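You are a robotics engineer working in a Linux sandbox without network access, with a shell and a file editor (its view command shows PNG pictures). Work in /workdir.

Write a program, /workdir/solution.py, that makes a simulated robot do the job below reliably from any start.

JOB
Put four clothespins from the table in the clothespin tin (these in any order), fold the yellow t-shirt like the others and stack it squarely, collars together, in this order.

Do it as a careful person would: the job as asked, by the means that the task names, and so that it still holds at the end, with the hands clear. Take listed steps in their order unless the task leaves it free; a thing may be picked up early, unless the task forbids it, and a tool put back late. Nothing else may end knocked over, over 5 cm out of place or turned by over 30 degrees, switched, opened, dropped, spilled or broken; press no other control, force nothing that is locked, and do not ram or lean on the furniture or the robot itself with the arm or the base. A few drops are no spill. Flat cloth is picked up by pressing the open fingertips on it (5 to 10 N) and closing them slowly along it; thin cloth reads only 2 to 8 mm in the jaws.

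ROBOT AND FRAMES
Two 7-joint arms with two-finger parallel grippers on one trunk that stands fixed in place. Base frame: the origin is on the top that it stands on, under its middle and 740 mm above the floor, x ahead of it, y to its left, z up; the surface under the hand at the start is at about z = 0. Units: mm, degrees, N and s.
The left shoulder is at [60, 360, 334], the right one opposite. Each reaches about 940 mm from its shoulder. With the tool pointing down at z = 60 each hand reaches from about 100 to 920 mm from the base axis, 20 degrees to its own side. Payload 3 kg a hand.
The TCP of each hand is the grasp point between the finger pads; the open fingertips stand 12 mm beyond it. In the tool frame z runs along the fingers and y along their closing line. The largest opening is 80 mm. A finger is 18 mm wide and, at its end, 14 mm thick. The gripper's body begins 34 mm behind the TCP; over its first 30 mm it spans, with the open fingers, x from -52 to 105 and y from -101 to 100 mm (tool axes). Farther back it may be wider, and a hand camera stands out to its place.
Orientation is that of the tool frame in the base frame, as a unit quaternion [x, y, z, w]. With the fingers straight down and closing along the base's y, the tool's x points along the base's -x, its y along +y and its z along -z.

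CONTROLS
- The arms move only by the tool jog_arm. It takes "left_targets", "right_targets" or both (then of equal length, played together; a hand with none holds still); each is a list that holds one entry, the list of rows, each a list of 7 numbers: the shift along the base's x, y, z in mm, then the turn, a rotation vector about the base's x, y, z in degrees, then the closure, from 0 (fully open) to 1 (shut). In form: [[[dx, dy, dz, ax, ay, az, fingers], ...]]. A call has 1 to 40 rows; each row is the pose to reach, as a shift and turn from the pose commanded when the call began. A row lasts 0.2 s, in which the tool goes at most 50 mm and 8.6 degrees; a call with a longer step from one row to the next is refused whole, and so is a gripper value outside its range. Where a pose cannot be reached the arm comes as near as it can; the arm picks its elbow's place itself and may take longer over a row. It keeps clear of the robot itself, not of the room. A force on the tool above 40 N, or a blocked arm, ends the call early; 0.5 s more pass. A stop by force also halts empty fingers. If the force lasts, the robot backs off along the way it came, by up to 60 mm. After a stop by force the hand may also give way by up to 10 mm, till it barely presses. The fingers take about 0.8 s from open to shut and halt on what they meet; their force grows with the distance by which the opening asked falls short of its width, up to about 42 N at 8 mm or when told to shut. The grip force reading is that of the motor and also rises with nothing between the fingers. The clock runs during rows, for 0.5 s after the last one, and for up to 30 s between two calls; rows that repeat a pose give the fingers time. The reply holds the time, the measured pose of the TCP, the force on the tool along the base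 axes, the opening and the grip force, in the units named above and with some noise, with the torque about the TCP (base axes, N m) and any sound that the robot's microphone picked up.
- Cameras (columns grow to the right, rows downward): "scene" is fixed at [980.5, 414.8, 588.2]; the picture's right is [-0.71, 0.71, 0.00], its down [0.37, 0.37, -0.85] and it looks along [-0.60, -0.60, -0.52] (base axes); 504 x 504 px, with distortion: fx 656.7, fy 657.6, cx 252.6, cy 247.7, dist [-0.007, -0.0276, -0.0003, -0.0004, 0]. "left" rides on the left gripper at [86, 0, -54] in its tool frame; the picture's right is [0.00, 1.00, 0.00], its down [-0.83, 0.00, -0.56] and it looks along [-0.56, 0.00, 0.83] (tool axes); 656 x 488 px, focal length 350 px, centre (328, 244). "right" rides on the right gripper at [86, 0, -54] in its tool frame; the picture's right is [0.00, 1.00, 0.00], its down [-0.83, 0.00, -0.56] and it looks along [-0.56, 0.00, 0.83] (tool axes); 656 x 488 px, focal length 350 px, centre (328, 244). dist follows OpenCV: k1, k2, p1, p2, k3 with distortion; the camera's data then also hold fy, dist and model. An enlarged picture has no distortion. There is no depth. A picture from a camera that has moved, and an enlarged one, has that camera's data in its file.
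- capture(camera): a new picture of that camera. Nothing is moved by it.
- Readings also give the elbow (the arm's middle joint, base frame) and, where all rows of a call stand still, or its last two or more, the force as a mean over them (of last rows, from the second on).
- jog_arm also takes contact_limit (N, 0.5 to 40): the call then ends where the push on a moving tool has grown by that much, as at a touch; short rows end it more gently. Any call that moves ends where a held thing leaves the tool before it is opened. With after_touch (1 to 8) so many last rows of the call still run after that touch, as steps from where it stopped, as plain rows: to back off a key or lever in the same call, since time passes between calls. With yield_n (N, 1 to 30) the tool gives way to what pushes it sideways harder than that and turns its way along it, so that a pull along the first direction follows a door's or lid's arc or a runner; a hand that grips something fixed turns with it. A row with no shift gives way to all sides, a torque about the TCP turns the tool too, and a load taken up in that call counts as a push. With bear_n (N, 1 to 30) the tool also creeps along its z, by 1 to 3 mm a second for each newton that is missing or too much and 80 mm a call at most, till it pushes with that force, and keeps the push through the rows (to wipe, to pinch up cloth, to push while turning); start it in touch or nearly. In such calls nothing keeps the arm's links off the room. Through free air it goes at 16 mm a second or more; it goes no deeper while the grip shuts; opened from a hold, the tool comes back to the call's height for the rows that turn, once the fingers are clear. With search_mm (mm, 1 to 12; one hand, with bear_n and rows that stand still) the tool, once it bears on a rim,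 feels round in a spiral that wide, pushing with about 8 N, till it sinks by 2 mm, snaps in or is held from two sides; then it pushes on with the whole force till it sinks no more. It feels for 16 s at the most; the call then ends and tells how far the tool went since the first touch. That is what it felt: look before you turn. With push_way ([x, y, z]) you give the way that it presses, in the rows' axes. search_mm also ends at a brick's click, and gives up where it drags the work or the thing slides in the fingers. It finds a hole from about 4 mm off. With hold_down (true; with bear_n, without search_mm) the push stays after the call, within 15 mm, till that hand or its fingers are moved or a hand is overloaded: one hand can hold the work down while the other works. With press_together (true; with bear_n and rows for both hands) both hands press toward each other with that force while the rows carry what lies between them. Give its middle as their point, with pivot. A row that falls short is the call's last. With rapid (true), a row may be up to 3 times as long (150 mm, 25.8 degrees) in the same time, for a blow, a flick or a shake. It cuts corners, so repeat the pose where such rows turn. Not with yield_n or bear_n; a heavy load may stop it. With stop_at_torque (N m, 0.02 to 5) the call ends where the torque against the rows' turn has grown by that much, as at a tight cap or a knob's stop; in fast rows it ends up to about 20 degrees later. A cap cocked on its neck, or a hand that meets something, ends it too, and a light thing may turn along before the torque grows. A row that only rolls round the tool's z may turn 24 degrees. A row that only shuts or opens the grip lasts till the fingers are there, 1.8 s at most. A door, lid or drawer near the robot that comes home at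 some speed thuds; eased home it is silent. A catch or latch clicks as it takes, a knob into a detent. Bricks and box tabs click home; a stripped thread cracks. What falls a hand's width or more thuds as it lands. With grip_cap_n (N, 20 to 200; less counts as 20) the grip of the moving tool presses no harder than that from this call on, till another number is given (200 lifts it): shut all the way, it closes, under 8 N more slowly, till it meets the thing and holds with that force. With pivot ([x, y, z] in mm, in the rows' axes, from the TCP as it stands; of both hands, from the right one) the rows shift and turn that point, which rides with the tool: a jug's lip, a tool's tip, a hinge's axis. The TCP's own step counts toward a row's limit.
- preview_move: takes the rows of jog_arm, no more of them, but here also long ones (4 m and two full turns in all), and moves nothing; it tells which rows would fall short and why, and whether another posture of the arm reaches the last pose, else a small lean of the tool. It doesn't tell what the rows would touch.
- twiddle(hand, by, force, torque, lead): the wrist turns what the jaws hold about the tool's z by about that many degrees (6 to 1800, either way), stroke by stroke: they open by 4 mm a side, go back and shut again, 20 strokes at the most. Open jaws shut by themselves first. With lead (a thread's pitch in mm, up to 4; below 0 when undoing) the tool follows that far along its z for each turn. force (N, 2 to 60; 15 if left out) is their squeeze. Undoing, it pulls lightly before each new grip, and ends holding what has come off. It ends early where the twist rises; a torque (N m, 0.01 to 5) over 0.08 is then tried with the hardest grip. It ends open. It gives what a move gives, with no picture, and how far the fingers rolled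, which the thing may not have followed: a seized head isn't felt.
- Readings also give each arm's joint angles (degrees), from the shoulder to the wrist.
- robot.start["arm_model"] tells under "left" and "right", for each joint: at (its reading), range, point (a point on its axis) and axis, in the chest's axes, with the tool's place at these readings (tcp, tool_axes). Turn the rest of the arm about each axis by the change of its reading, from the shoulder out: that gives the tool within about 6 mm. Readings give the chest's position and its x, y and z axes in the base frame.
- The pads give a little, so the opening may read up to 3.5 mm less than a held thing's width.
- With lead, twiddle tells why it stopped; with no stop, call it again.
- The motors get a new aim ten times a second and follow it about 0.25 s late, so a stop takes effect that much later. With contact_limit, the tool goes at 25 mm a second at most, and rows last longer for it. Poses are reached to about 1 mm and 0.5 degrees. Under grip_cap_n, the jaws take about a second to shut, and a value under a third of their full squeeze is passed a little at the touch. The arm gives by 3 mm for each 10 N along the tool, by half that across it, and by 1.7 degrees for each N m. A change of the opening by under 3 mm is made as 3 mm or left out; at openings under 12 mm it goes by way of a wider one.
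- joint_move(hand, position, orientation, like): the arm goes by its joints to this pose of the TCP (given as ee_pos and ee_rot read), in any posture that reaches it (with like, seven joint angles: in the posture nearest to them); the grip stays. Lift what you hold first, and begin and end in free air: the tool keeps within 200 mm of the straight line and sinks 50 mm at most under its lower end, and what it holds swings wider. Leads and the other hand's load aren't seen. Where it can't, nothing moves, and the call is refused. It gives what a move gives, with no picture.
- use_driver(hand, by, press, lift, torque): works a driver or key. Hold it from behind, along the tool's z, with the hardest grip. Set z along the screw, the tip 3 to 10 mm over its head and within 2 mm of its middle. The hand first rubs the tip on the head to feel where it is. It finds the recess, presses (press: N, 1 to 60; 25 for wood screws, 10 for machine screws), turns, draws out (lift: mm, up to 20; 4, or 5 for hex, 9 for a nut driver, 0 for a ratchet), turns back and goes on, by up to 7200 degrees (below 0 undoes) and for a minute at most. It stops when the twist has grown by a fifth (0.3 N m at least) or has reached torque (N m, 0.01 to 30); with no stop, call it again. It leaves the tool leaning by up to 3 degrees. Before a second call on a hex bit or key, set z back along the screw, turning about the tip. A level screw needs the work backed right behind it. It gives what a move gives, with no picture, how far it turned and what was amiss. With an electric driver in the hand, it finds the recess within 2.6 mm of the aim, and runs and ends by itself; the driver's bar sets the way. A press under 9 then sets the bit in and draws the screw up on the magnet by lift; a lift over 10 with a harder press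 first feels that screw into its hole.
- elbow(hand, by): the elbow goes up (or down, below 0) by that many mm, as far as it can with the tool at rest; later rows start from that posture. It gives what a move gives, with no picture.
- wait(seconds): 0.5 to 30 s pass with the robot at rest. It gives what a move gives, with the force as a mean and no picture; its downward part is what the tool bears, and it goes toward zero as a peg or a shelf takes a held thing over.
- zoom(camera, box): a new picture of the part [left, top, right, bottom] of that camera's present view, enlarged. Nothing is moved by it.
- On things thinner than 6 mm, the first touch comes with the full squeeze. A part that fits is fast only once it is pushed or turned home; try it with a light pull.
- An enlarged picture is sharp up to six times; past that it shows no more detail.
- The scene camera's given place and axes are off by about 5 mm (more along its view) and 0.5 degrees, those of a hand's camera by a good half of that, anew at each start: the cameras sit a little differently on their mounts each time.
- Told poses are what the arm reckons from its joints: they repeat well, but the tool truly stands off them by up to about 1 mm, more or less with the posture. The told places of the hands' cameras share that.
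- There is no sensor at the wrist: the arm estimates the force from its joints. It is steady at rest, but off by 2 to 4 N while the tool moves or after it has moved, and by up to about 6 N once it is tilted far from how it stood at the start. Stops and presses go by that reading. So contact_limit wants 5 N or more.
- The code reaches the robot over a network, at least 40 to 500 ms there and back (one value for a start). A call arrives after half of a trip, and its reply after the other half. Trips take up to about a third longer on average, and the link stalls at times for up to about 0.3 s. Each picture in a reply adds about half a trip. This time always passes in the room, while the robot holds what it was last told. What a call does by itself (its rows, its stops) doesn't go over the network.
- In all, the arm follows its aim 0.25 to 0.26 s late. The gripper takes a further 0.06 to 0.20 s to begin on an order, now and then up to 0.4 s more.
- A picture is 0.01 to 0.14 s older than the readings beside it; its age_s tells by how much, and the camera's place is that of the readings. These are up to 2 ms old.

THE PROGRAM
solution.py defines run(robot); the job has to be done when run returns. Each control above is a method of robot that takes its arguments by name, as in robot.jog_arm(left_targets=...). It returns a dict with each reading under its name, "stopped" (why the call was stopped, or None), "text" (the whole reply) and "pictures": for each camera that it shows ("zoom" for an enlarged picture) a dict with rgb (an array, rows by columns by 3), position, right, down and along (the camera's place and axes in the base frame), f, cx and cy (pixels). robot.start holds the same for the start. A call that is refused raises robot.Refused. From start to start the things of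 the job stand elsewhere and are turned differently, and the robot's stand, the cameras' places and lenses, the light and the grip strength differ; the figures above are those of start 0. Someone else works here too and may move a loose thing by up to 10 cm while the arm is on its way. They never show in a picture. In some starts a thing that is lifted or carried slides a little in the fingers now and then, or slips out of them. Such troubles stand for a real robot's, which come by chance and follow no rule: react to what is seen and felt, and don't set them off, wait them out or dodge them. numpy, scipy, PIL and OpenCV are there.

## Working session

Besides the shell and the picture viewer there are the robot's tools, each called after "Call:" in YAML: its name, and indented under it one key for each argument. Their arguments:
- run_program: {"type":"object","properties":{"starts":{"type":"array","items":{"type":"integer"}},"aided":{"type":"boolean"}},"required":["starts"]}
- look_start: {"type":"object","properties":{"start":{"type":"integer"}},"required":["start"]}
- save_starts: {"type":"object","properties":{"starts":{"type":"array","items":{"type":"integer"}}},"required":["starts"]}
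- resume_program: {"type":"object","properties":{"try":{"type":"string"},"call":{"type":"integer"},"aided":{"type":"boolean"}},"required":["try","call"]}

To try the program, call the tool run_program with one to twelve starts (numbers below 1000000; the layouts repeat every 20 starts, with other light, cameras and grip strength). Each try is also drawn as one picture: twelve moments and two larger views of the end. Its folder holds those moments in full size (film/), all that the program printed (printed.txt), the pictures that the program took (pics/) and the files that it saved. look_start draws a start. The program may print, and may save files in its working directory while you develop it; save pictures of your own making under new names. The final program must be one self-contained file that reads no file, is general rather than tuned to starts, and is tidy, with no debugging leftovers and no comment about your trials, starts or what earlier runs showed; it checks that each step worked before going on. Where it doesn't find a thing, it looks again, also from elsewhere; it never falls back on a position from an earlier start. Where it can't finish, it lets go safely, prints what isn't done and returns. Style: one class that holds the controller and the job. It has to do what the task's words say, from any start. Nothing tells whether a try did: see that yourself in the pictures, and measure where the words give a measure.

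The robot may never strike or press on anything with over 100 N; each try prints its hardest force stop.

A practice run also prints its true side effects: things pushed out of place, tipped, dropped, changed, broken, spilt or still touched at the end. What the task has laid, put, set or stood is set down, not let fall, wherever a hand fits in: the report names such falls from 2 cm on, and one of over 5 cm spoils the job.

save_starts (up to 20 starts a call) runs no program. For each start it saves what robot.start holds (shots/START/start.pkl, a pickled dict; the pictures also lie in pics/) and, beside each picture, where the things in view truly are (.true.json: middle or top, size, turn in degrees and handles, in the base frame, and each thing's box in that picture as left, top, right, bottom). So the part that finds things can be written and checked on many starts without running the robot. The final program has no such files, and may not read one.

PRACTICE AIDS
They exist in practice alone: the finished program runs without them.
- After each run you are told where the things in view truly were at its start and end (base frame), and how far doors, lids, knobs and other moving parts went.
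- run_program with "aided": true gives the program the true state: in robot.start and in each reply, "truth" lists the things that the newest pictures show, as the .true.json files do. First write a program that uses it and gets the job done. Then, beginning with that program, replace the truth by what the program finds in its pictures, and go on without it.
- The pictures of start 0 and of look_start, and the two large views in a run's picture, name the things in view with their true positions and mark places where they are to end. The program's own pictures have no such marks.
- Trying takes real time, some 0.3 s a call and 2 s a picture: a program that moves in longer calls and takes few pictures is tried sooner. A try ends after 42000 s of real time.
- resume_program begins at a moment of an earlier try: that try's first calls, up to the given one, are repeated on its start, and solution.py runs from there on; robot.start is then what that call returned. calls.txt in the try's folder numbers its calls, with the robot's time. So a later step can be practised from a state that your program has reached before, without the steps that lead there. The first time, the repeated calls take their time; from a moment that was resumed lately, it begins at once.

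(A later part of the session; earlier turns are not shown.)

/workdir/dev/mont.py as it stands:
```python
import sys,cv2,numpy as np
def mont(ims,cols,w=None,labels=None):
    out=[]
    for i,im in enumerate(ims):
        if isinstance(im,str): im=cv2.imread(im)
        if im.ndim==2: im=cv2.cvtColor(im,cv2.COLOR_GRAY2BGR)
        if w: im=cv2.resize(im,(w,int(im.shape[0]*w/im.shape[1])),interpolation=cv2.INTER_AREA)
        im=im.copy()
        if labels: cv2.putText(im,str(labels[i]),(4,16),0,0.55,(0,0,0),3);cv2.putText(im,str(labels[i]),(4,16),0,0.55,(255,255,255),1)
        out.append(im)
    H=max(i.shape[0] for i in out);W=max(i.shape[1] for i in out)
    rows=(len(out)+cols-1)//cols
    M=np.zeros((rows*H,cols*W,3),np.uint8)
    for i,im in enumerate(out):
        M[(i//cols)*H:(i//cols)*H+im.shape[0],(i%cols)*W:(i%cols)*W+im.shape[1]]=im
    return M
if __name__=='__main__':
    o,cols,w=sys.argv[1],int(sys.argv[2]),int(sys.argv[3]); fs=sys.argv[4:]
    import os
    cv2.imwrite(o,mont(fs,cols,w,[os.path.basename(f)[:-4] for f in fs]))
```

```bash
cd /workdir; sed -n 420,860p dev/job.py
```

```text
            self.move({hand: self.above(hand, self.place(hand)[2] + 4)})
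        return False

    def take_pin(self, pin):
        """Pick up a pin after a close look at it; tells whether it is in the fingers."""
        yaw = self.nearest(pin[1], 45)
        self.move({'right': dict(at=(*pin[0], 105), yaw=yaw, pitch=0, opening=30)})
        found = self.find_pins(self.look('right'), self.around(pin[0], 90), 1,
                               yaw + np.arange(-10, 11, 2.0))
        found = [near for near in found if self.within(near[0], pin, (70, 28), 0)]
        if not found:
            return False
        middle, yaw = found[0]
        self.move({'right': dict(at=(*middle, 60), yaw=yaw)}, {'right': dict(at=(*middle, 34))})
        if self.lower('right', TIP + 6):
            self.move({'right': dict(opening=0)}, grip_cap_n=200)
            if 10 < self.width('right') < 21:
                return True
        self.move({'right': dict(opening=30)}, {'right': self.above('right', 90)})
        return False

    def hover_at_tin(self, across, **changes):
        """Bring the right hand over the tin, this far from its middle line, checking where it is."""
        def over(along, height):
            return {'right': dict(at=(*self.world(self.tin, along, across), height),
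                                  yaw=self.tin[1], pitch=0, **changes)}

        for _ in range(3):
            self.move({'right': self.above('right', max(self.place('right')[2], 90))}, over(-8, 125))
            tin = self.find_tin(self.look('right'), self.around(self.tin[0], 130), 1)
            if tin and np.linalg.norm(tin[0] - self.tin[0]) < 20:
                self.tin = tin
                self.move(over(0, 76))
                return
            self.survey_pins()
        raise RuntimeError('the tin is not where it was seen')

    def put_pin(self, count):
        """Set the held pin down in the tin, beside or on those that are there already."""
        self.hover_at_tin(9 if count % 2 else -9)
        if self.width('right') < 10:
            raise RuntimeError('a clothespin slipped out')
        self.lower('right', (35, 35, 40, 49)[min(count, 3)])
        if self.place('right')[2] > 64:
            raise RuntimeError('a clothespin did not go into the tin')
        self.move({'right': dict(opening=22)}, {'right': self.above('right', 100)})

    def fill_tin(self):
        """Put the pins in the tin, until a look from above shows none outside it."""
        pins, missed, placed = [], [], 0
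        for _ in range(14):
            try:
                pins = pins or self.survey_pins()
                if not pins and placed < 4:
                    self.move({'right': self.camera_at((560, -60, 540), 24)})
                    pins = self.find_pins(self.look('right'))
                misses = [sum(np.linalg.norm(pin[0] - at) < 15 for at in missed) for pin in pins]
                if min(misses, default=3) > 2:
                    break
                ease = [self.room_beside(pin, pins[:i] + pins[i + 1:]) - 100 * misses[i]
                        for i, pin in enumerate(pins)]
                pin = pins.pop(int(np.argmax(ease)))
                if self.take_pin(pin):
                    self.put_pin(placed)
                    placed += 1
                else:
                    missed.append(pin[0])
                    pins = []
            except (RuntimeError, self.robot.Refused) as trouble:
                print('Clothespins:', trouble)
                self.let_go()
                pins = []
        if placed < 4 or pins:
            print('Not done: not all four clothespins were seen to go into the tin.')

    def slide_tin(self, middle, heading):
        """Slide the tin by its long wall to a place and heading, and check that it is there."""
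        wall = 2 - TIN[1] / 2

        def carry(at, yaw, inland=0):
            at = np.array([at[0], max(at[1], TABLE[2] + inland)])
            return {'right': dict(at=(*self.world((at, yaw), 0, wall), 50), yaw=yaw)}

        for _ in range(4):
            self.hover_at_tin(wall, opening=24)
            if self.lower('right', 50):
                self.move({'right': dict(opening=0)})
                self.move(carry(*self.tin, 105), carry(middle, heading, 105), carry(middle, heading),
                          {'right': dict(opening=22)}, step=30)
                self.tin = middle, heading
            self.move({'right': self.above('right', 110)},
                      {'right': self.camera_at((max(middle[0], 400) + 30, middle[1] + 30, 360), 24)})
            tin = self.find_tin(self.look('right'))
            if tin:
                self.tin = tin
            else:
                self.survey_pins()
            if np.linalg.norm(self.tin[0] - middle) < 15 and abs(self.tin[1] - heading) < 10:
                return
        raise RuntimeError('the tin could not be moved')

    # ------------------------------------------------------------------ the pile

    def look_at_pile(self):
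        """Find the pile anew: by its blue shirt, or by the yellow one once that lies on it."""
        near = self.pile[0] if self.pile else np.array([530, 520])
        self.withdraw('right')
        for shift, height in (((0, 0), 480), ((-30, -90), 570), ((-30, 90), 570)):
            over = np.clip(near, (470, 70), (550, 600)) + shift
            self.move({'left': self.camera_at((*over, height), 24)})
            picture = self.look('left')
            if self.stacked:
                pile = self.rectangle(self.find_shirt(picture, PILE_HEIGHT + 15)[0], self.pile[1])[0]
            else:
                pile = self.find_pile(picture)
            if pile:
                self.pile = pile
                return
        raise RuntimeError('the pile is not in view')

    def push_pile(self, middle, heading):
        """Push the bottom shirt's side with open fingers, steering it toward a place and heading.

        A push from the right begins with the right hand, and then ends where that hand's reach does.
        """
        start, facing = self.pile
        turn = 90 * np.sign(self.local(middle, self.pile)[1])
        length = np.linalg.norm(middle - start)
        curve = CubicHermiteSpline([0, 1], [start, middle],
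                                   [length * self.way(end + turn) for end in (facing, heading)])
        hand = 'right' if start[1] < min(middle[1], 190) else 'left'
        shares = [share for share in np.linspace(0, 1, int(length / 20) + 2)
                  if hand == 'left' or curve(share)[1] < 250]

        def behind(share, gap=0, height=19):
            push = self.heading(curve(share, 1))
            at = curve(share) - (PILE[1] / 2 + 12 + gap) * self.way(push)
            return {hand: dict(at=(*at, height), yaw=self.nearest(push + 180, 0, 360),
                               pitch=30, opening=80)}

        self.withdraw(OTHER[hand])
        self.move(behind(0, 40, 190), behind(0, 40, 80))
        self.move(behind(0, 40), *map(behind, shares), step=30)
        self.move(behind(shares[-1], 30), behind(shares[-1], 30, 190))
        self.pile = curve(shares[-1]), self.nearest(self.heading(curve(shares[-1], 1)) - turn, 180, 360)
        self.look_at_pile()

    def move_pile(self, middle, heading):
        """Push the pile sideways until it is seen to stand near enough to a place and heading."""
        for _ in range(6):
            along, across = self.local(self.pile[0], (middle, heading))
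            if abs(along) < 24 and abs(across) < 18 and abs(self.pile[1] - heading) < 12:
                return
            if abs(across) > max(18, abs(along) * (1 if abs(across) > 150 else 2)):
                self.push_pile(middle, heading)
            else:
                self.push_pile(self.world(self.pile, 0, np.copysign(170, self.pile[0][1] - 300)), self.pile[1])
        raise RuntimeError('the pile could not be moved')

    # ------------------------------------------------------------------ handling cloth

    def overview(self, height=5, view=(480, 70, 590)):
        """Clear the hands away and find the shirt from above."""
        self.withdraw(*SIDE)
        self.move({'left': self.camera_at(view, 24)})
        return self.find_shirt(self.look('left'), height)

    def tip(self, cloth, heading, inset=20):
        """A spot just inside the cloth's farthest point along a heading."""
        reach = cloth @ self.way(heading)
        ends = cloth[reach > reach.max() - 3]
        end = ends[np.linalg.norm(ends - ends.mean(0), axis=1).argmin()]
        inward = self.heading(cloth[np.linalg.norm(cloth - end, axis=1) < 45].mean(0) - end)
        return end + inset * self.way(inward)

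    def check_hold(self, *hands):
        if min(map(self.width, hands)) < 0.3:
            raise RuntimeError('the cloth is not in the fingers')

    def pinch(self, spots, height=0, opening=36, toward=np.zeros(2)):
        """Pinch up cloth at {hand: (place, yaw, pitch)}; tells whether every hand holds some.

        With a direction given, the finger on that side stands still and the other one gathers.
        """
        def over(height, apart=0, least=0):
            return {hand: dict(at=(max(at[0], least), at[1] + apart * SIDE[hand], height), yaw=yaw,
                               pitch=pitch, opening=opening) for hand, (at, yaw, pitch) in spots.items()}

        legs = [over(height + 85), over(height + TIP + 8)]
        if len(spots) == 2 and min(self.place(hand)[2] for hand in SIDE) > 200:
            legs.insert(0, over(200, max(0, 280 + spots['right'][0][1] - spots['left'][0][1]), 440))
        self.move(*legs)
        gaps = [opening, *np.linspace(opening, 12, 5)[1:], 0]
        rows = [[*(toward * (opening - max(gap, 5)) / 2 + 0.2 * (i % 2)), 0, 0, 0, 0, 1 - gap / 80]
                for i, gap in enumerate(gaps)]
        self.jog({hand: rows for hand in spots}, bear_n=7)
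        for hand in spots:
            self.aim[hand].update(at=self.place(hand), opening=0)
        if min(map(self.width, spots)) > 0.3:
            return True
        self.release(*spots)
        return False

    def release(self, *hands):
        """Open the fingers and lift them off the cloth."""
        self.move({hand: dict(opening=40) for hand in hands},
                  {hand: self.above(hand, self.aim[hand]['at'][2] + 85) for hand in hands})

    def pinch_pair(self, left, right, **how):
        """Pinch a spot with each hand, the fingers closing across the line between them.

        A hand leans to make room for the other arm over it, or to reach far.
        """
        heading = self.nearest(self.heading(left - right), 90, 360)
        spots = {}
        for hand, at, other in (('left', left, right), ('right', right, left)):
            reach = np.linalg.norm(at - SHOULDER[:2] * (1, SIDE[hand]))
            pitch = -12 if other[0] - at[0] > 150 else np.clip((reach - 765) / 3, 0, 12)
            spots[hand] = at, heading - 90 - 90 * SIDE[hand], pitch
        return self.pinch(spots, **how)

    def take(self, one, other, slant=None):
        """Pinch two spots, the left hand the one that lies farther along a slant.

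        With no slant given, where one spot lies behind the other the arm from across takes it.
        """
        slant = slant or (-0.3 * np.sign(one[1] + other[1]), 1)
        left, right = (one, other) if (one - other) @ slant > 0 else (other, one)
        if not self.pinch_pair(left, right):
            raise RuntimeError('the fingers missed the cloth')

    def held_line(self):
        """The middle between the hands, their distance, and the heading from right to left."""
        left, right = self.place('left')[:2], self.place('right')[:2]
        return ((left + right) / 2, np.linalg.norm(left - right),
                self.nearest(self.heading(left - right), 90, 360))

    def pair(self, span, x, y, height, heading=90):
        """An aim for both hands with their cameras outward."""
        return {hand: dict(at=(*((x, y) + side * span / 2 * self.way(heading)), height),
                           yaw=heading - 90 - 90 * side, pitch=None) for hand, side in SIDE.items()}

    def hang(self, height, longest):
        """Lift what both hands hold until it hangs across the robot's front, and pull it taut."""
        middle, span, heading = self.held_line()
        poses = np.linspace((*middle, 60, heading), (450, 0, height, 90), 4)[1:]
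        self.move({hand: self.above(hand, 60) for hand in SIDE},
                  *(self.pair(span, *pose) for pose in poses))
        if longest > span + 10:
            taut = not self.move(self.pair(longest, 450, 0, height), contact_limit=5)
            span = self.held_line()[1] - 15 if taut else longest
        self.check_hold(*SIDE)
        return span

    def lay(self, span, *path):
        """Take what both hands hold through poses (x, y, height, heading) and let it go."""
        self.move(*(self.pair(span, *pose) for pose in path))
        self.release(*SIDE)

    # ------------------------------------------------------------------ spreading the shirt

    def lay_strip(self, hand):
        """Hang the shirt from one hand and lay it out across the table, the other hand looking."""
        side, other = SIDE[hand], OTHER[hand]
        self.move({hand: self.above(hand, 200, pitch=None), other: self.aside(other, 90)},
                  {hand: dict(at=(560, -side * 235, 530), yaw=-side * 90),
                   other: dict(at=(470, -side * 520, 270))},
                  {hand: dict(at=(560, side * 20, 275))},
                  {hand: dict(at=(560, side * 280, 26)),
                   other: dict(at=(560, -side * 220, 400), yaw=side * 90, pitch=0)})
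        self.check_hold(hand)
        return self.find_shirt(self.look(other))[0]

    def hold_longest(self, cloth):
        """Take the lowest point in turns, until the hands hold the shirt's far-apart ends."""
        hand, other = 'left', 'right'
        if len(cloth) * 4 < 45e3:
            self.move({hand: dict(at=(*cloth.mean(0), 170), yaw=0, pitch=0, opening=50)},
                      {hand: self.above(hand, 75)}, {hand: dict(opening=0)})
        if not 0.5 < self.width(hand) < 35 or self.aim[hand]['opening']:
            self.move({hand: self.above(hand, max(self.place(hand)[2], 170), opening=40)})
            self.pinch({hand: (self.tip(cloth, 90), -90, 0)})
        for turn in range(4):
            self.check_hold(hand)
            cloth = self.lay_strip(hand)
            for inset in (20, 32):
                outward = 90 * SIDE[other]
                if self.pinch({other: (self.tip(cloth, outward, inset), -outward, 0)}):
                    break
            else:
                break
            if turn and self.held_line()[1] > 450 - 20 * turn:
                return
            self.release(hand)
            hand, other = other, hand
        raise RuntimeError('the ends of the shirt were not found')

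    def open_up(self, cloth):
        """Lay the shirt out by its longest diagonal, then by one end and a third corner."""
        self.hold_longest(cloth)
        span = self.hang(330, self.held_line()[1] + 30)
        self.lay(span, (230, 0, 360), (310, 0, 280), (620, 0, 70), (680, 0, 22))
        cloth = self.overview()[0]
        third = self.tip(cloth, 180)
        end = max(self.tip(cloth, 70), self.tip(cloth, -70), key=lambda end: abs(end[1] - third[1]))
        self.take(third, end)
        span = self.hang(370, min(490, self.held_line()[1] + 50))
        self.lay(span, (200, 0, 400), (260, 0, 320), (560, 0, 70), (620, 0, 22))

    def lay_by_hem(self, cloth, frame, face_up):
        """Take the hem's corners and draw the shirt onto the table, face down and hem near.

        Where that would leave it face up, it is set down sideways and the hands change corners.
        """
        hem = cloth[self.local(cloth, frame)[:, 0] < 130]
        self.take(*(self.tip(hem, frame[1] + 135 * side, 22) for side in (1, -1)))
        _, span, heading = self.held_line()
        span = self.hang(430, 330 if span < 275 else 0)
        if (self.way(frame[1]) @ self.way(heading - 90) > 0) == face_up:
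            self.lay(span, (470, -20, 430, 135), (480, -110, 380, 170), (480, -120, 200, 170),
                     (480, 50, 22, 170))
            cloth = self.overview()[0]
            self.take(*(self.tip(cloth, heading, 22) for heading in (25, 135)), slant=(1, 0))
            span = self.hang(430, 330 if self.held_line()[1] < 275 else 0)
        self.lay(span, (770, 0, 460), (765, 0, 350), (400, 0, 70), (285, 0, 22))

    def lay_by_shoulders(self, frame, short):
        """Take the shoulders and lay the shirt down again, so that its hem can fall open."""
        self.take(*(self.world(frame, SHIRT[4, 0] - short - 16, 128 * side) for side in (1, -1)))
        span = self.hang(400, 0)
        self.lay(span, (215, 0, 400), (275, 0, 320), (590, 0, 70), (650, 0, 22))

    def spread(self):
        """Work on the shirt until it lies flat and face down; gives its places and its frame."""
        tries = 0
        for _ in range(12):
            try:
                cloth, face_up = self.overview()
                frame, rating = self.find_hem(cloth)
                short, sides, top = self.flaws(cloth, frame)
                squared = rating > 0.85 and not face_up and abs(frame[1]) < 20 and top < 14
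                if squared and short < 22 + 8 * tries and sides < 14 + 3 * tries:
                    return cloth, frame
                tries = tries + 1 if rating > 0.58 and tries < 4 else 0
                if not tries:
                    self.open_up(cloth)
                elif squared:
                    self.lay_by_shoulders(frame, short)
                else:
                    self.lay_by_hem(cloth, frame, face_up)
            except (RuntimeError, self.robot.Refused) as trouble:
                print('Spreading the shirt:', trouble)
                self.let_go()
        raise RuntimeError('the shirt could not be spread out')

    # ------------------------------------------------------------------ folding and stacking

    def fold_over(self, crease, inward, height, rise):
        """Take what the hands hold along arcs to its mirror place over a crease, and let it go."""
        def arc(start, angle):
            radius = (crease - start[:2]) @ inward
            return start + (*(inward * radius * (1 - np.cos(angle))),
                            (height - start[2]) * angle / np.pi + rise * radius * np.sin(angle))

        self.move(*({hand: dict(at=arc(self.place(hand), angle)) for hand in SIDE}
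                    for angle in np.linspace(0, np.pi, 9)[1:]), step=36)
        self.check_hold(*SIDE)
        self.release(*SIDE)

    def fold_side(self, cloth, frame, hand, crease):
        """Fold the sleeve and hem corner on a hand's side over a line this far from the middle."""
        side = SIDE[hand]
        flat = self.local(cloth, frame) * (1, side)
        inward = self.way(frame[1] - 90 * side)
        for inset in (8, 20):
            grips = {hand: self.tip(flat[abs(flat[:, 0] - 310) < 60], 90, inset + 8),
                     OTHER[hand]: (22, self.edge(flat[:, ::-1], 22) - inset)}
            if self.pinch({each: (self.world(frame, along, side * across), frame[1], 0)
                           for each, (along, across) in grips.items()}, opening=30, toward=inward):
                self.fold_over(self.world(frame, 0, side * (crease + 4)), inward, 26, 0.7)
                return self.overview(8)[0]
        raise RuntimeError('the fingers missed the side of the shirt')

    def take_end(self, cloth, heading, depth, height):
        """Gather the corners of the end from which the cloth runs along a heading, this deep."""
        frame = np.zeros(2), heading
        flat = self.local(cloth, frame)
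        middle = np.median(flat[flat[:, 0] < flat[:, 0].min() + 100, 1])
        ends = [-self.edge(flat * (-1, 1), middle + 66 * side) for side in (1, -1)]
        for depth in (depth, depth + 12):
            spots = [self.world(frame, end + depth / 2 - 4, middle + 73 * side)
                     for end, side in zip(ends, (1, -1))]
            if self.pinch_pair(*sorted(spots, key=lambda spot: -spot[1]), height=height,
                               opening=depth + 8, toward=self.way(heading)):
                return depth
        raise RuntimeError('the fingers missed the end of the shirt')

    def fold_down(self, cloth, frame):
        """Take the shoulders and bring the collar over to the hem, so that the front lies on top."""
        collar = self.local(cloth, frame)[:, 0].max()
        self.take_end(cloth, frame[1] + 180, 42, 10)
        self.fold_over(self.world(frame, collar - PILE[0] + 4, 0), -self.way(frame[1]), 36, 0.88)
        return self.overview(15, (380, 70, 520))[0]

    def fold(self, cloth, frame):
        """Fold the sides in and the shirt in half; gives the packet's middle and its collar's heading."""
        crease = PILE[1] / 2
        for hand, side in SIDE.items():
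            cloth = self.fold_side(cloth, frame, hand, crease)
            flat = self.local(cloth, frame)[:, ::-1] * (side, 1)
            reach = [self.edge(flat, along) for along in range(30, 371, 20)]
            if np.abs(np.array(reach) - crease).max() > 30:
                raise RuntimeError('a side of the shirt did not fold in')
            crease = (crease + PILE[1] - np.median(reach)) / 2
        return self.packet(self.fold_down(cloth, frame), frame[1] + 180)

    def packet(self, cloth, heading):
        """The folded shirt's middle and heading, if it is square and of the pile's size."""
        frame, size = self.rectangle(cloth, heading)
        if abs(size - PILE).max() > 25 or len(cloth) * 4 < 0.85 * size.prod():
            raise RuntimeError('the shirt is not folded to the size of the others')
        return frame

    def slide_on_pile(self, cloth):
        """Take the packet by its fold and draw it up onto the pile, which stands just behind it."""
        inset = self.take_end(cloth, self.pile[1], 26, 16)
        middle, span, facing = self.held_line()
        poses = [(*middle, 55, facing)]
        poses += [(*self.world(self.pile, inset - PILE[0] / 2 + ahead, 0), PILE_HEIGHT + above,
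                   self.pile[1] - 90) for ahead, above in ((230, 55), (60, 50), (0, 28))]
        self.move(*(self.pair(span, *pose) for pose in poses), step=25)
        self.check_hold(*SIDE)
        self.release(*SIDE)
        self.stacked = True

    def run(self):
        raise NotImplementedError


def run(robot):
    Housework(robot).run()
```

```bash
cd /workdir; cat dev/tail.py; cat dev/exp8.py; cat dev/exp3.py; cat dev/exp5.py; cat dev/exp6.py; cat dev/runfake.py; cat dev/realpics.py
```

```text
# ======================= development tail =======================
import time, sys
np.set_printoptions(precision=0, suppress=True, linewidth=220)


class Logged:
    def __init__(s, r, quiet=False):
        s.r = r; s.start = r.start; s.Refused = r.Refused; s.n = 0; s.truth = s.old = None; s.quiet = quiet; s.t0 = time.time()

    def __getattr__(s, name):
        def call(**kw):
            t = time.time(); out = getattr(s.r, name)(**kw); s.n += 1
            f = sys._getframe(1); who = []
            while f and len(who) < 2:
                if f.f_code.co_name not in ('jog', 'move', 'look', 'call', 'lower'): who.append(f.f_code.co_name)
                f = f.f_back
            line = f"#{s.n} {who[0]} {name} real{time.time()-t:.0f} "
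            for o in out.get('truth', []):
                if o['name'] == 'yellow t-shirt':
                    s.truth = o
                    if name == 'capture': line += f"own {np.array(o['own_corners']).astype(int).tolist()} neck {o['neck']} open {o['lies_open']} " + str({k: v for k, v in o.items() if k not in ('own_corners', 'neck', 'lies_open', 'name', 'box')}) if o != s.old else ''
                    s.old = o
            if 'clock' in out:
                hs = [h for h in SIDE if h + '_targets' in kw or kw.get('hand') == h]
                line += f"t={out['clock']} " + (f"{len(kw[hs[0]+'_targets'][0])}r " if name == 'jog_arm' else '') + str({k: v for k, v in kw.items() if 'targets' not in k} or '')
                for h in hs: line += f" {h[0].upper()}{np.array(out[h+'_ee_pos'])} w{out[h+'_grip_width']} F{np.array(out[h+'_wrist_force'])} j{np.array(out[h+'_joint angles'])}"
                line += ' ' + str(out['stopped'] or '') + ' ' + ' | '.join(l for l in out['text'].split('\n') if l and not l.startswith(('left_', 'right_', 'clock', 'chest', 'left joints', 'right joints')))[:400]
            if not s.quiet: print(line, flush=True)
            return out
        return call


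class Exp(Housework):
    def __init__(self, robot):
        sys.path.insert(0, '/workdir/dev')
        from realpics import load
        first = {hand: load(f'/workdir/runs/008_start3/pics/000_{hand}.png') for hand in SIDE}
        robot.start = dict(robot.start, pictures=first)
        if 'left_ee_pos' not in robot.start: robot.start = dict(robot.wait(seconds=0.5), pictures=first)
        super().__init__(robot)
        for hand in SIDE: self.aim[hand]['opening'] = float(round(self.width(hand)))
        self.tin = np.array([365., -347]), 0

    def packet(self, cloth, heading):
        fr, size = self.rectangle(cloth, heading); print('PACKET', fr, size, round(len(cloth) * 4 / size.prod(), 2)); return fr

    def overview(self, *a):
        out = super().overview(*a); self.robot.capture(camera='scene'); return out

    def pinch(self, *a, **k):
        print('PINCH', a); ok = super().pinch(*a, **k); self.robot.capture(camera='left'); self.robot.capture(camera='right'); return ok

    def release(self, *hands):
        self.robot.capture(camera='left'); self.robot.capture(camera='scene'); super().release(*hands)

    def fold(self, cloth, frame):
        crease = PILE[1] / 2
        for hand, side in SIDE.items():
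            cloth = self.fold_side(cloth, frame, hand, crease)
            flat = self.local(cloth, frame)[:, ::-1] * (side, 1)
            reach = [self.edge(flat, along) for along in range(30, 371, 20)]; print('REACH', crease, np.array(reach))
            crease = (crease + PILE[1] - np.median(reach)) / 2
        return self.packet(self.fold_down(cloth, frame), frame[1] + 180)

    def run(self):
        try:
            self.withdraw(*SIDE)
            cloth = self.overview()[0]; frame, rating = self.find_hem(cloth); print('HEM', frame, rating, self.flaws(cloth, frame))
            packet = self.fold(cloth, frame)
            self.look_at_pile(); home = self.pile
            self.move_pile(self.world(packet, -PILE[0] - 50, 0), packet[1]); print('pile', home, self.pile)
            self.slide_on_pile(self.overview(15, (420, 70, 540))[0])
            self.packet(self.overview(60, (550, 70, 480))[0], self.pile[1])
            self.look_at_pile(); self.move_pile(*home); print('pile', self.pile)
            self.withdraw(*SIDE)
        except Exception:
            import traceback; traceback.print_exc(file=sys.stdout)


def run(robot):
    Exp(Logged(robot)).run()


class Exp(Housework):
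    def run(self, pins=True):
        global PILE_PARK
        PILE_PARK = 385
        try:
            self.fill_tin(); home = self.tin; print('home', home)
            self.slide_tin(TIN_PARK, 0); print('parked', self.tin)
            self.withdraw(*SIDE)
            self.now = self.robot.joint_move(hand='right', position=self.now['right_ee_pos'], orientation=self.now['right_ee_rot'], like=list(REST_JOINTS))
            self.look_at_pile(); first = self.pile; goal = self.pile_park(); print('pile', first, 'goal', goal)
            self.push_pile(*goal); self.look_at_pile(); print('pile', self.pile)
            self.push_pile(*first); self.look_at_pile(); print('pile', self.pile)
            self.withdraw('left')
            self.slide_tin(*home); print('back', self.tin)
            self.withdraw(*SIDE)
        except Exception:
            import traceback; traceback.print_exc(file=sys.stdout)


def run(robot):
    Exp(Logged(robot)).run()


class Exp(Housework):
    def find_hem(self, cloth):
        fr, sc = super().find_hem(cloth); print('HEM', self.robot.n, fr, round(float(sc), 2), np.round(self.flaws(cloth, fr))); return fr, sc

    def run(self, pins=True):
        import pickle, os
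        r = self.robot.r; self.tin = (TIN_PARK, 0)
        r.c.x[:] = pickle.load(open(f'/tmp/open/{r.seed}.pkl', 'rb'))['x']
        self.open_up = lambda cloth: sys.exit('would open up')
        cloth, frame = self.spread()
        os.makedirs('/tmp/flat', exist_ok=True); pickle.dump(r.c.x, open(f'/tmp/flat/{r.seed}.pkl', 'wb'))


class Exp(Housework):
    def packet(self, cloth, heading):
        fr, size = self.rectangle(cloth, heading); print('PACKET', fr, size, round(len(cloth) * 4 / size.prod(), 2))
        r = self.robot.r; X = r.c.x; L = self.local(X[:, :2], (r.pile[0], r.pile[1])); print(' true', L.min(0), L.max(0), 'top', X[:, 2].max().round(), 'neck', self.local(X[r.c.near(0, 408), :2], (r.pile[0], r.pile[1])))
        return fr

    def run(self, pins=True):
        import pickle, os
        r = self.robot.r; self.tin = (TIN_PARK, 0)
        if os.path.exists(f'/tmp/flat/{r.seed}.pkl'): r.c.x[:] = pickle.load(open(f'/tmp/flat/{r.seed}.pkl', 'rb'))
        else:
            U = r.c.UV; r.c.x[:, :2] = self.local(U[:, 1::-1], (0, r.rs.uniform(-5, 5))) + (262, 0); r.c.x[:, 2] = 4.5 - U[:, 2] * 1.6; r.awake = 0.5
        cloth = self.overview()[0]; frame = self.find_hem(cloth)[0]
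        packet = self.fold(cloth, frame)
        self.look_at_pile(); home = self.pile
        self.move_pile(self.world(packet, -PILE[0] - 50, 0), packet[1]); print('pile', home, self.pile)
        self.slide_on_pile(self.overview(15, (420, 70, 540))[0])
        self.packet(self.overview(60, (550, 70, 480))[0], self.pile[1])
        self.move_pile(*home); print('pile', self.pile, r.pile)
import sys,io,contextlib,traceback,pickle;sys.path.insert(0,'/workdir/dev')
import cv2; cv2.setNumThreads(1)
from fake import *
from mont import mont
from multiprocessing import Pool
src=''.join(open(f'/workdir/dev/{f}.py').read() for f in ('job','tail',sys.argv[1]))
open('/tmp/fakesol.py','w').write(src); G={}; exec(compile(src,'/tmp/fakesol.py','exec'),G)
pins=len(sys.argv)>3
def job(seed):
    r=Fake(seed,pins=pins); o=io.StringIO()
    with contextlib.redirect_stdout(o):
        try: G['Exp'](G['Logged'](r)).run(pins)
        except BaseException: traceback.print_exc(file=o)
    open(f'/tmp/fake{seed}.txt','w').write(o.getvalue()); pickle.dump((r.pics,r.c.x),open(f'/tmp/fake{seed}.pkl','wb'))
    print(f'--- {seed} t={r.t:.0f} cost {r.cost/60:.0f}min\n'+'\n'.join(l for l in o.getvalue().split('\n') if not l.startswith('#')),*[f'{n} {m}' for n,_,m in r.notes],sep='\n',flush=True)
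    return [(f'{seed}:{n}',p[:360,:,::-1]) for n,p in r.pics]
with Pool(2) as p: R=sum(p.map(job,eval(sys.argv[2]),1),[])
cv2.imwrite('/tmp/a.png',mont([p for n,p in R],6,320,[n for n,p in R]))
import sys,json,glob,pickle,cv2,numpy as np;sys.path.insert(0,'/workdir/dev')
def load(f):
    j=json.load(open(f[:-4]+'.json')); p={k:(np.array(v) if isinstance(v,list) else v) for k,v in j.items()}; p['rgb']=cv2.imread(f)[...,::-1].copy(); return p
class R:
    def __init__(s,k=0): s.start=pickle.load(open(f'/workdir/shots/{k}/start.pkl','rb'))
```

```bash
cd /workdir; ls runs/011_start3/pics | grep png | tr '\n' ' '; echo; cut -c1-260 runs/011_start3/printed.txt | head -150
```

```text
128_left.png 129_scene.png 132_left.png 133_right.png 135_left.png 137_scene.png 141_left.png 142_scene.png 145_left.png 146_right.png 148_left.png 149_scene.png 154_left.png 155_scene.png 158_left.png 159_right.png 161_left.png 162_scene.png 166_left.png 167_scene.png 169_left.png 175_left.png 178_left.png 179_scene.png 182_left.png 183_right.png 185_left.png 186_scene.png 191_left.png 192_scene.png 194_left.png 202_left.png 207_left.png 
#1 withdraw jog_arm real10 t=243.0 9r  L[479. 380. 269.] w39.8 F[ 0. -2. -0.] j[ 12. -18. -15. 148.  -6.  50. -59.] R[ 480. -379.  270.] w40.0 F[-1. -2.  1.] j[-37. -20.  34. 147.  15.  52. -74.]  
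#2 withdraw joint_move real8 t=245.2 {'hand': 'right', 'position': [480.2, -379.2, 269.7], 'orientation': [-0.498, 0.867, 0.001, 0.0], 'like': [0, -17, 0, 143, 0, 52, -60]} R[ 480. -379.  270.] w40.0 F[ 1. -1. -1.] j[ -1. -17.  -2. 147.  -1.  50. -62.]  
#3 overview jog_arm real15 t=248.1 9r  L[536.  70. 506.] w39.8 F[-0. -1. -2.] j[ 23.  18.   5.  67.  11. 117.  31.]  
#4 overview capture real3 
#5 overview capture real4 
HEM (array([235.,  22.]), np.float64(1.0)) 1.0458288 (np.float64(-4.8462507688447545), np.float64(9.947865264761191), np.float64(7.7167797409816785))
PINCH ({'left': (array([561., 219.]), np.float64(1.0), 0), 'right': (array([255., 172.]), np.float64(1.0), 0)},)
#6 pinch jog_arm real37 t=256.1 20r  L[561. 218.  19.] w29.8 F[-0. -2.  0.] j[ 20.  31.  -4. 131.   6.  18.  12.] R[254. 172.  20.] w30.2 F[-1. -2.  1.] j[ 46.  38.  22. 120. -30.  27.  90.]  
#7 pinch jog_arm real46 t=258.2 6r {'bear_n': 7} L[563. 207.  16.] w4.3 F[-1. -1.  6.] j[ 21.  32.  -3. 130.   6.  18.  13.] R[255. 161.  15.] w3.1 F[-3.  0.  8.] j[ 46.  38.  21. 122. -31.  25.  90.]  
#8 pinch capture real13 
#9 pinch capture real18 
#10 fold_over jog_arm real66 t=261.9 8r  L[565.  45.  23.] w4.2 F[-0. -0.  2.] j[ 35.  38.  -2. 115.   4.  28.  30.] R[257.  79.  23.] w3.1 F[-2. -1.  0.] j[ 41.  29.  20. 137. -31.  19.  88.]  
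#11 release capture real10 own [[257, -135, 2], [253, 88, 7], [585, 47, 16], [603, -185, 10]] neck [657.0, 30.0, 2.0] open 0.72 {'centre': [466.0, 3.0, 6.0], 'corners': [[603.0, -185.0, 10.0], [643.0, 108.0, 10.0], [239.0, 106.0, 14.0], [257.0, -135.0, 2.0]], 
#12 release capture real12 own [[257, -135, 2], [253, 88, 7], [585, 48, 16], [603, -185, 10]] neck [657.0, 30.0, 2.0] open 0.72 {'centre': [466.0, 3.0, 6.0], 'corners': [[603.0, -185.0, 10.0], [643.0, 108.0, 10.0], [239.0, 106.0, 14.0], [257.0, -135.0, 2.0]], 
#13 release jog_arm real40 t=265.1 3r  L[566.  47. 110.] w40.2 F[ 0. -0. -2.] j[ 36.  27.  -4. 118.   2.  36.  31.] R[256.  81. 111.] w40.0 F[ 0. -2. -2.] j[ 32.  15.  32. 140. -18.  28.  78.]  
#14 withdraw jog_arm real14 t=268.6 12r  L[480. 380. 270.] w40.2 F[-0. -2.  0.] j[ 14. -18. -16. 147.  -6.  50. -57.] R[ 480. -380.  270.] w40.0 F[ 1. -1. -0.] j[  4. -17.  -6. 147.  -2.  50. -61.]  
#15 overview jog_arm real12 t=272.1 9r  L[537.  71. 506.] w40.2 F[-1. -2. -2.] j[ 24.  18.   3.  67.  10. 116.  30.]  
#16 overview capture real3 
#17 overview capture real4 
REACH 94.5 [101.  99. 102. 104. 106. 105. 105. 103. 102. 102. 100.  99.  99.  99.  98.  98.  98.  93.]
PINCH ({'right': (array([ 580., -174.]), np.float64(1.0), 0), 'left': (array([ 260., -128.]), np.float64(1.0), 0)},)
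#18 pinch jog_arm real55 t=279.6 17r  L[ 260. -129.   20.] w30.5 F[-1. -0. -1.] j[ 56.  32.  10. 129. -14.  20.  79.] R[ 580. -174.   20.] w30.2 F[-1. -2. -1.] j[ 17.  34.   2. 124.  -3.  23.  21.]  
#19 pinch jog_arm real41 t=281.7 6r {'bear_n': 7} L[ 260. -119.   16.] w2.2 F[-1. -4.  7.] j[ 56.  32.   9. 131. -15.  18.  79.] R[ 581. -162.   15.] w4.1 F[-2. -5.  9.] j[ 19.  35.   2. 123.  -3.  22.  22.]  
#20 pinch capture real9 own [[265, -120, 2], [242, 85, 18], [584, 55, 24], [598, -162, 0]] neck [657.0, 31.0, 2.0] open 0.72 {'centre': [465.0, 6.0, 6.0], 'corners': [[606.0, -165.0, 6.0], [645.0, 110.0, 9.0], [235.0, 110.0, 16.0], [250.0, -119.0, 2.0]], 'top_
#21 pinch capture real12 
#22 fold_over jog_arm real96 t=286.1 10r  L[258. -24.  23.] w2.2 F[ 0. -1.  1.] j[ 51.  23.   8. 147. -15.  11.  75.] R[577.  28.  22.] w4.1 F[ 2. -2.  1.] j[ 33.  44.   4. 103.  -4.  34.  38.]  
#23 release capture real20 own [[263, -25, 9], [242, 85, 18], [584, 56, 23], [593, 27, 7]] neck [658.0, 33.0, 2.0] open 0.53 {'centre': [465.0, 32.0, 7.0], 'corners': [[660.0, -42.0, 4.0], [644.0, 112.0, 9.0], [235.0, 110.0, 15.0], [242.0, -59.0, 3.0]], 'top_z
#24 release capture real24 
#25 release jog_arm real63 t=289.3 3r  L[258. -27. 110.] w40.2 F[-0. -2. -1.] j[ 45.   7.  17. 150.  -5.  23.  68.] R[577.  27. 110.] w40.0 F[ 1. -1. -1.] j[ 33.  34.   4. 105.  -4.  41.  38.]  
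#26 withdraw jog_arm real34 t=293.1 11r  L[480. 381. 270.] w40.2 F[-0. -2. -1.] j[ 24. -19. -26. 147. -11.  50. -54.] R[ 481. -380.  270.] w40.0 F[ 0. -2. -2.] j[  5. -17.  -8. 147.  -3.  50. -60.]  
#27 withdraw joint_move real10 t=294.9 {'hand': 'left', 'position': [480.1, 380.6, 270.5], 'orientation': [0.501, 0.865, 0.002, 0.003], 'like': [0, -17, 0, 143, 0, 52, -60]} L[480. 381. 271.] w40.2 F[-1. -2. -1.] j[ -0. -18.  -2. 147.  -1.  50. -62.]  
#28 overview jog_arm real17 t=298.4 9r  L[537.  71. 506.] w40.2 F[-1. -2. -0.] j[ 13.  18.  18.  68.   7. 116.  33.]  
#29 overview capture real4 
#30 overview capture real5 
REACH 91.52977592352373 [105. 103. 104. 102. 100. 101.  99.  97.  96.  94.  91.  89.  87.  88.  88.  86.  87.  87.]
PINCH ({'left': (array([637., 107.]), np.float64(-86.69779718798321), np.float64(0.0)), 'right': (array([645., -39.]), np.float64(93.30220281201679), np.float64(0.0))},)
#31 pinch jog_arm real46 t=305.5 18r  L[636. 107.  30.] w49.1 F[ 0. -1.  0.] j[  6.  43.  18. 106. -22.  34. -49.] R[645. -39.  30.] w49.0 F[-1. -2. -1.] j[ 26.  46.   3.  98.  -4.  37. -62.]  
#32 pinch jog_arm real66 t=308.1 6r {'bear_n': 7} L[615. 106.  20.] w2.7 F[ 1. -1.  5.] j[  6.  42.  18. 111. -24.  31. -47.] R[623. -40.  21.] w3.6 F[ 1. -1.  1.] j[ 27.  44.   3. 102.  -4.  34. -61.]  
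#33 pinch capture real13 
#34 pinch capture real17 
#35 fold_over jog_arm real109 t=313.6 16r  L[266. 100.  34.] w2.2 F[-1. -1.  2.] j[ 25.  15.  15. 162. -47.   5.  -0.] R[264. -46.  35.] w3.4 F[-2. -1.  2.] j[ 45.  16.   8. 158. -19.   6. -22.]  
#36 release capture real13 own [[254, -33, 13], [239, 80, 19], [296, 62, 6], [291, -20, 7]] neck [295.0, 32.0, 32.0] open 0.26 {'centre': [331.0, 29.0, 13.0], 'corners': [[429.0, -62.0, 17.0], [421.0, 127.0, 18.0], [247.0, 126.0, 7.0], [260.0, -78.0, 11.0]], '
#37 release capture real20 own [[254, -33, 13], [239, 80, 19], [296, 62, 6], [291, -20, 7]] neck [295.0, 32.0, 33.0] open 0.26 {'centre': [331.0, 29.0, 13.0], 'corners': [[429.0, -62.0, 17.0], [421.0, 127.0, 18.0], [247.0, 126.0, 7.0], [260.0, -78.0, 11.0]], '
#38 release jog_arm real226 t=322.4 3r  L[267. 100. 121.] w40.3 F[ 0. -1. -0.] j[ 13. -11.  44. 168.  22.  22. -50.] R[265. -46. 120.] w40.5 F[-2. -1. -2.] j[ 36.  -3.  22. 161.   3.  22. -38.]  
#39 withdraw jog_arm real20 t=326.0 10r  L[479. 379. 270.] w40.3 F[-1. -2. -1.] j[-15. -18.  12. 147.   5.  50. -67.] R[ 479. -379.  270.] w40.5 F[-1. -1. -1.] j[  8. -18. -11. 147.  -4.  50. -60.]  
#40 overview jog_arm real13 t=329.5 9r  L[437.  71. 436.] w40.3 F[-1. -1. -0.] j[ -9.  -3.  40. 104.  14.  99.  30.]  
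#41 overview capture real3 
#42 overview capture real4 
PACKET (array([329.,  27.]), np.float64(182.29061007499695)) [195. 205.] 0.95
#43 look_at_pile jog_arm real20 t=334.7 11r  L[586. 518. 396.] w40.3 F[ 1. -2. -1.] j[-27.  14.  14.  88.  -9. 102. -12.]  
#44 look_at_pile capture real3 
#45 push_pile jog_arm real21 t=339.9 14r  L[578. 725.  80.] w79.9 F[-0. -2.  0.] j[-43.  46.   3.  87.  20.  70.  36.]  
#46 push_pile jog_arm real50 t=347.4 33r  L[604. 144.  19.] w79.9 F[ 1. -0. -2.] j[ -4.  40.  24. 119.  44.  20.  64.]  
#47 push_pile jog_arm real14 t=350.1 5r  L[603. 175. 189.] w79.9 F[-0. -1. -2.] j[ -9.  15.  23. 126.  39.  38.  75.]  
#48 look_at_pile jog_arm real16 t=353.5 12r  L[606.  70. 395.] w79.9 F[ 1. -1. -1.] j[  4.  31.  30.  68.  -2. 105.  33.]  
#49 look_at_pile capture real3 
pile (array([572., 577.]), np.float64(177.79740142822266)) (array([624.,  43.]), np.float64(184.76364183425903))
#50 withdraw jog_arm real13 t=356.9 8r  L[480. 379. 271.] w79.9 F[-0. -1. -0.] j[-20. -18.  17. 147.   7.  50. -68.]  
#51 overview jog_arm real9 t=359.6 8r  L[477.  70. 455.] w79.9 F[-1. -1. -1.] j[ -9.   6.  41.  93.   9. 103.  33.]  
#52 overview capture real2 
#53 overview capture real4 
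PINCH ({'left': (array([411., 107.]), np.float64(-87.9718468745861), np.float64(0.0)), 'right': (array([416., -39.]), np.float64(92.0281531254139), np.float64(0.0))},)
#54 pinch jog_arm real46 t=366.2 18r  L[411. 108.  36.] w34.0 F[-1. -2.  0.] j[  6.  23.  23. 146. -35.  15. -26.] R[416. -40.  36.] w34.4 F[ 0. -2. -0.] j[ 34.  24.   6. 139. -10.  17. -42.]  
#55 pinch jog_arm real60 t=368.4 6r {'bear_n': 7} L[397. 106.  26.] w6.2 F[ 2. -1.  2.] j[ 10.  24.  20. 148. -38.  13. -23.] R[403. -39.  24.] w4.8 F[ 2. -0.  3.] j[ 36.  26.   5. 141. -11.  14. -40.]  
#56 pinch capture real14 own [[251, -30, 17], [238, 77, 20], [296, 62, 7], [290, -18, 8]] neck [302.0, 34.0, 34.0] open 0.24 {'centre': [329.0, 29.0, 13.0], 'corners': [[418.0, -58.0, 8.0], [410.0, 127.0, 3.0], [246.0, 126.0, 7.0], [258.0, -77.0, 9.0]], 'top_z
#57 pinch capture real21 
#58 slide_on_pile jog_arm real134 t=373.9 16r  L[706. 124.  70.] w5.2 F[-2. -1.  3.] j[ -2.  48.  26.  92. -26.  47. -51.] R[718. -23.  68.] w4.8 F[-2. -0.  0.] j[ 22.  54.   8.  76.  -8.  51. -64.]  
#59 release capture real16 
#60 release capture real21 own [[556, -27, 54], [524, 84, 55], [593, 69, 49], [590, -13, 49]] neck [522.0, 38.0, 49.0] open 0.28 {'centre': [626.0, 40.0, 53.0], 'corners': [[726.0, -43.0, 54.0], [706.0, 143.0, 52.0], [527.0, 127.0, 44.0], [536.0, -67.0, 40.0]]
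#61 release jog_arm real57 t=377.1 3r  L[705. 123. 153.] w40.2 F[-1. -2. -1.] j[ -8.  42.  34.  93. -28.  54. -49.] R[718. -22. 153.] w39.8 F[ 0. -2. -2.] j[ 21.  46.   8.  77.  -7.  58. -64.]  
#62 withdraw jog_arm real12 t=380.1 10r  L[480. 380. 270.] w40.2 F[ 0. -1. -1.] j[-35. -20.  32. 147.  13.  51. -73.] R[ 480. -380.  270.] w39.8 F[-1. -3. -2.] j[  3. -17.  -6. 147.  -2.  50. -61.]  
#63 withdraw joint_move real7 t=382.2 {'hand': 'left', 'position': [480.3, 380.2, 270.3], 'orientation': [0.501, 0.866, 0.001, 0.0], 'like': [0, -17, 0, 143, 0, 52, -60]} L[481. 380. 270.] w40.2 F[ 0. -1. -0.] j[ -1. -17.  -2. 147.  -0.  50. -62.]  
#64 overview jog_arm real10 t=385.5 8r  L[606.  70. 396.] w40.2 F[ 1. -1. -1.] j[ 15.  29.  14.  68.   5. 106.  28.]  
#65 overview capture real2 
#66 overview capture real3 
PACKET (array([613.,  43.]), np.float64(183.57633447647095)) [213. 204.] 0.93
#67 look_at_pile jog_arm real6 t=388.7 1r  L[607.  70. 396.] w40.2 F[ 1. -1. -1.] j[ 15.  29.  14.  68.   5. 106.  28.]  
#68 look_at_pile capture real2 
#69 withdraw jog_arm real7 t=392.1 8r  L[480. 380. 269.] w40.2 F[ 0. -2. -1.] j[ -2. -17.  -1. 147.  -0.  50. -62.]  
#70 push_pile jog_arm real18 t=397.4 22r  R[ 624. -103.   81.] w77.7 F[-3. -2. -2.] j[ 13.  33.   8. 114.  47.  34.  66.]  
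#71 push_pile jog_arm real65 t=401.3 15r  R[605. 134.  18.] w77.7 F[ 0. -4. -1.] j[34. 55.  8. 87. 42. 29. 86.]  
#72 push_pile jog_arm real25 t=403.2 5r  R[607. 104. 190.] w77.7 F[ 0. -2. -2.] j[32. 33.  5. 98. 38. 40. 92.]  
#73 withdraw jog_arm real17 t=408.1 19r  R[ 480. -379.  270.] w77.7 F[-0. -2. -2.] j[  1. -17.  -3. 147.  -2.  50. -62.]  
#74 look_at_pile jog_arm real8 t=410.6 8r  L[607. 241. 396.] w40.2 F[-1. -2.  0.] j[  4.  17.   9.  84.   2. 103.  13.]  
#75 look_at_pile capture real2 
#76 push_pile jog_arm real14 t=415.0 14r  L[608.  98.  80.] w79.9 F[ 0. -1.  1.] j[ 18.  42.  16.  97. -38.  68. -32.]  
#77 push_pile jog_arm real99 t=420.4 22r  L[567. 472.  19.] w79.9 F[-0. -1. -1.] j[ -6.  32.  -2. 127. -64.  32. -42.]  
#78 push_pile jog_arm real22 t=422.3 5r  L[567. 440. 190.] w79.9 F[ 0. -2. -2.] j[ -7.   7.   4. 134. -44.  46. -61.]  
#79 look_at_pile jog_arm real9 t=425.7 12r  L[606. 578. 396.] w79.9 F[ 1. -2. -2.] j[-14.  22.  -6.  77.  -6. 104. -20.]  
#80 look_at_pile capture real3 
pile (array([576., 579.]), np.float64(175.60128784179688))
#81 withdraw jog_arm real7 t=428.9 8r  L[480. 380. 270.] w79.9 F[-0. -2. -0.] j[ -5. -17.   2. 147.   0.  50. -63.]  
```

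```bash
cd /workdir; rm -f /tmp/a.png; P=runs/011_start3/pics; python3 dev/mont.py /tmp/a.png 3 640 $P/128_left.png $P/154_left.png $P/161_left.png $P/166_left.png $P/191_left.png $P/207_left.png; cat runs/011_start3/printed.txt | tail -12 | cut -c1-1500; ls runs/011_start3
```

```text
#71 push_pile jog_arm real65 t=401.3 15r  R[605. 134.  18.] w77.7 F[ 0. -4. -1.] j[34. 55.  8. 87. 42. 29. 86.]  
#72 push_pile jog_arm real25 t=403.2 5r  R[607. 104. 190.] w77.7 F[ 0. -2. -2.] j[32. 33.  5. 98. 38. 40. 92.]  
#73 withdraw jog_arm real17 t=408.1 19r  R[ 480. -379.  270.] w77.7 F[-0. -2. -2.] j[  1. -17.  -3. 147.  -2.  50. -62.]  
#74 look_at_pile jog_arm real8 t=410.6 8r  L[607. 241. 396.] w40.2 F[-1. -2.  0.] j[  4.  17.   9.  84.   2. 103.  13.]  
#75 look_at_pile capture real2 
#76 push_pile jog_arm real14 t=415.0 14r  L[608.  98.  80.] w79.9 F[ 0. -1.  1.] j[ 18.  42.  16.  97. -38.  68. -32.]  
#77 push_pile jog_arm real99 t=420.4 22r  L[567. 472.  19.] w79.9 F[-0. -1. -1.] j[ -6.  32.  -2. 127. -64.  32. -42.]  
#78 push_pile jog_arm real22 t=422.3 5r  L[567. 440. 190.] w79.9 F[ 0. -2. -2.] j[ -7.   7.   4. 134. -44.  46. -61.]  
#79 look_at_pile jog_arm real9 t=425.7 12r  L[606. 578. 396.] w79.9 F[ 1. -2. -2.] j[-14.  22.  -6.  77.  -6. 104. -20.]  
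#80 look_at_pile capture real3 
pile (array([576., 579.]), np.float64(175.60128784179688))
#81 withdraw jog_arm real7 t=428.9 8r  L[480. 380. 270.] w79.9 F[-0. -2. -0.] j[ -5. -17.   2. 147.   0.  50. -63.]  
calls.txt
film
film.png
pics
printed.txt
solution.py
```

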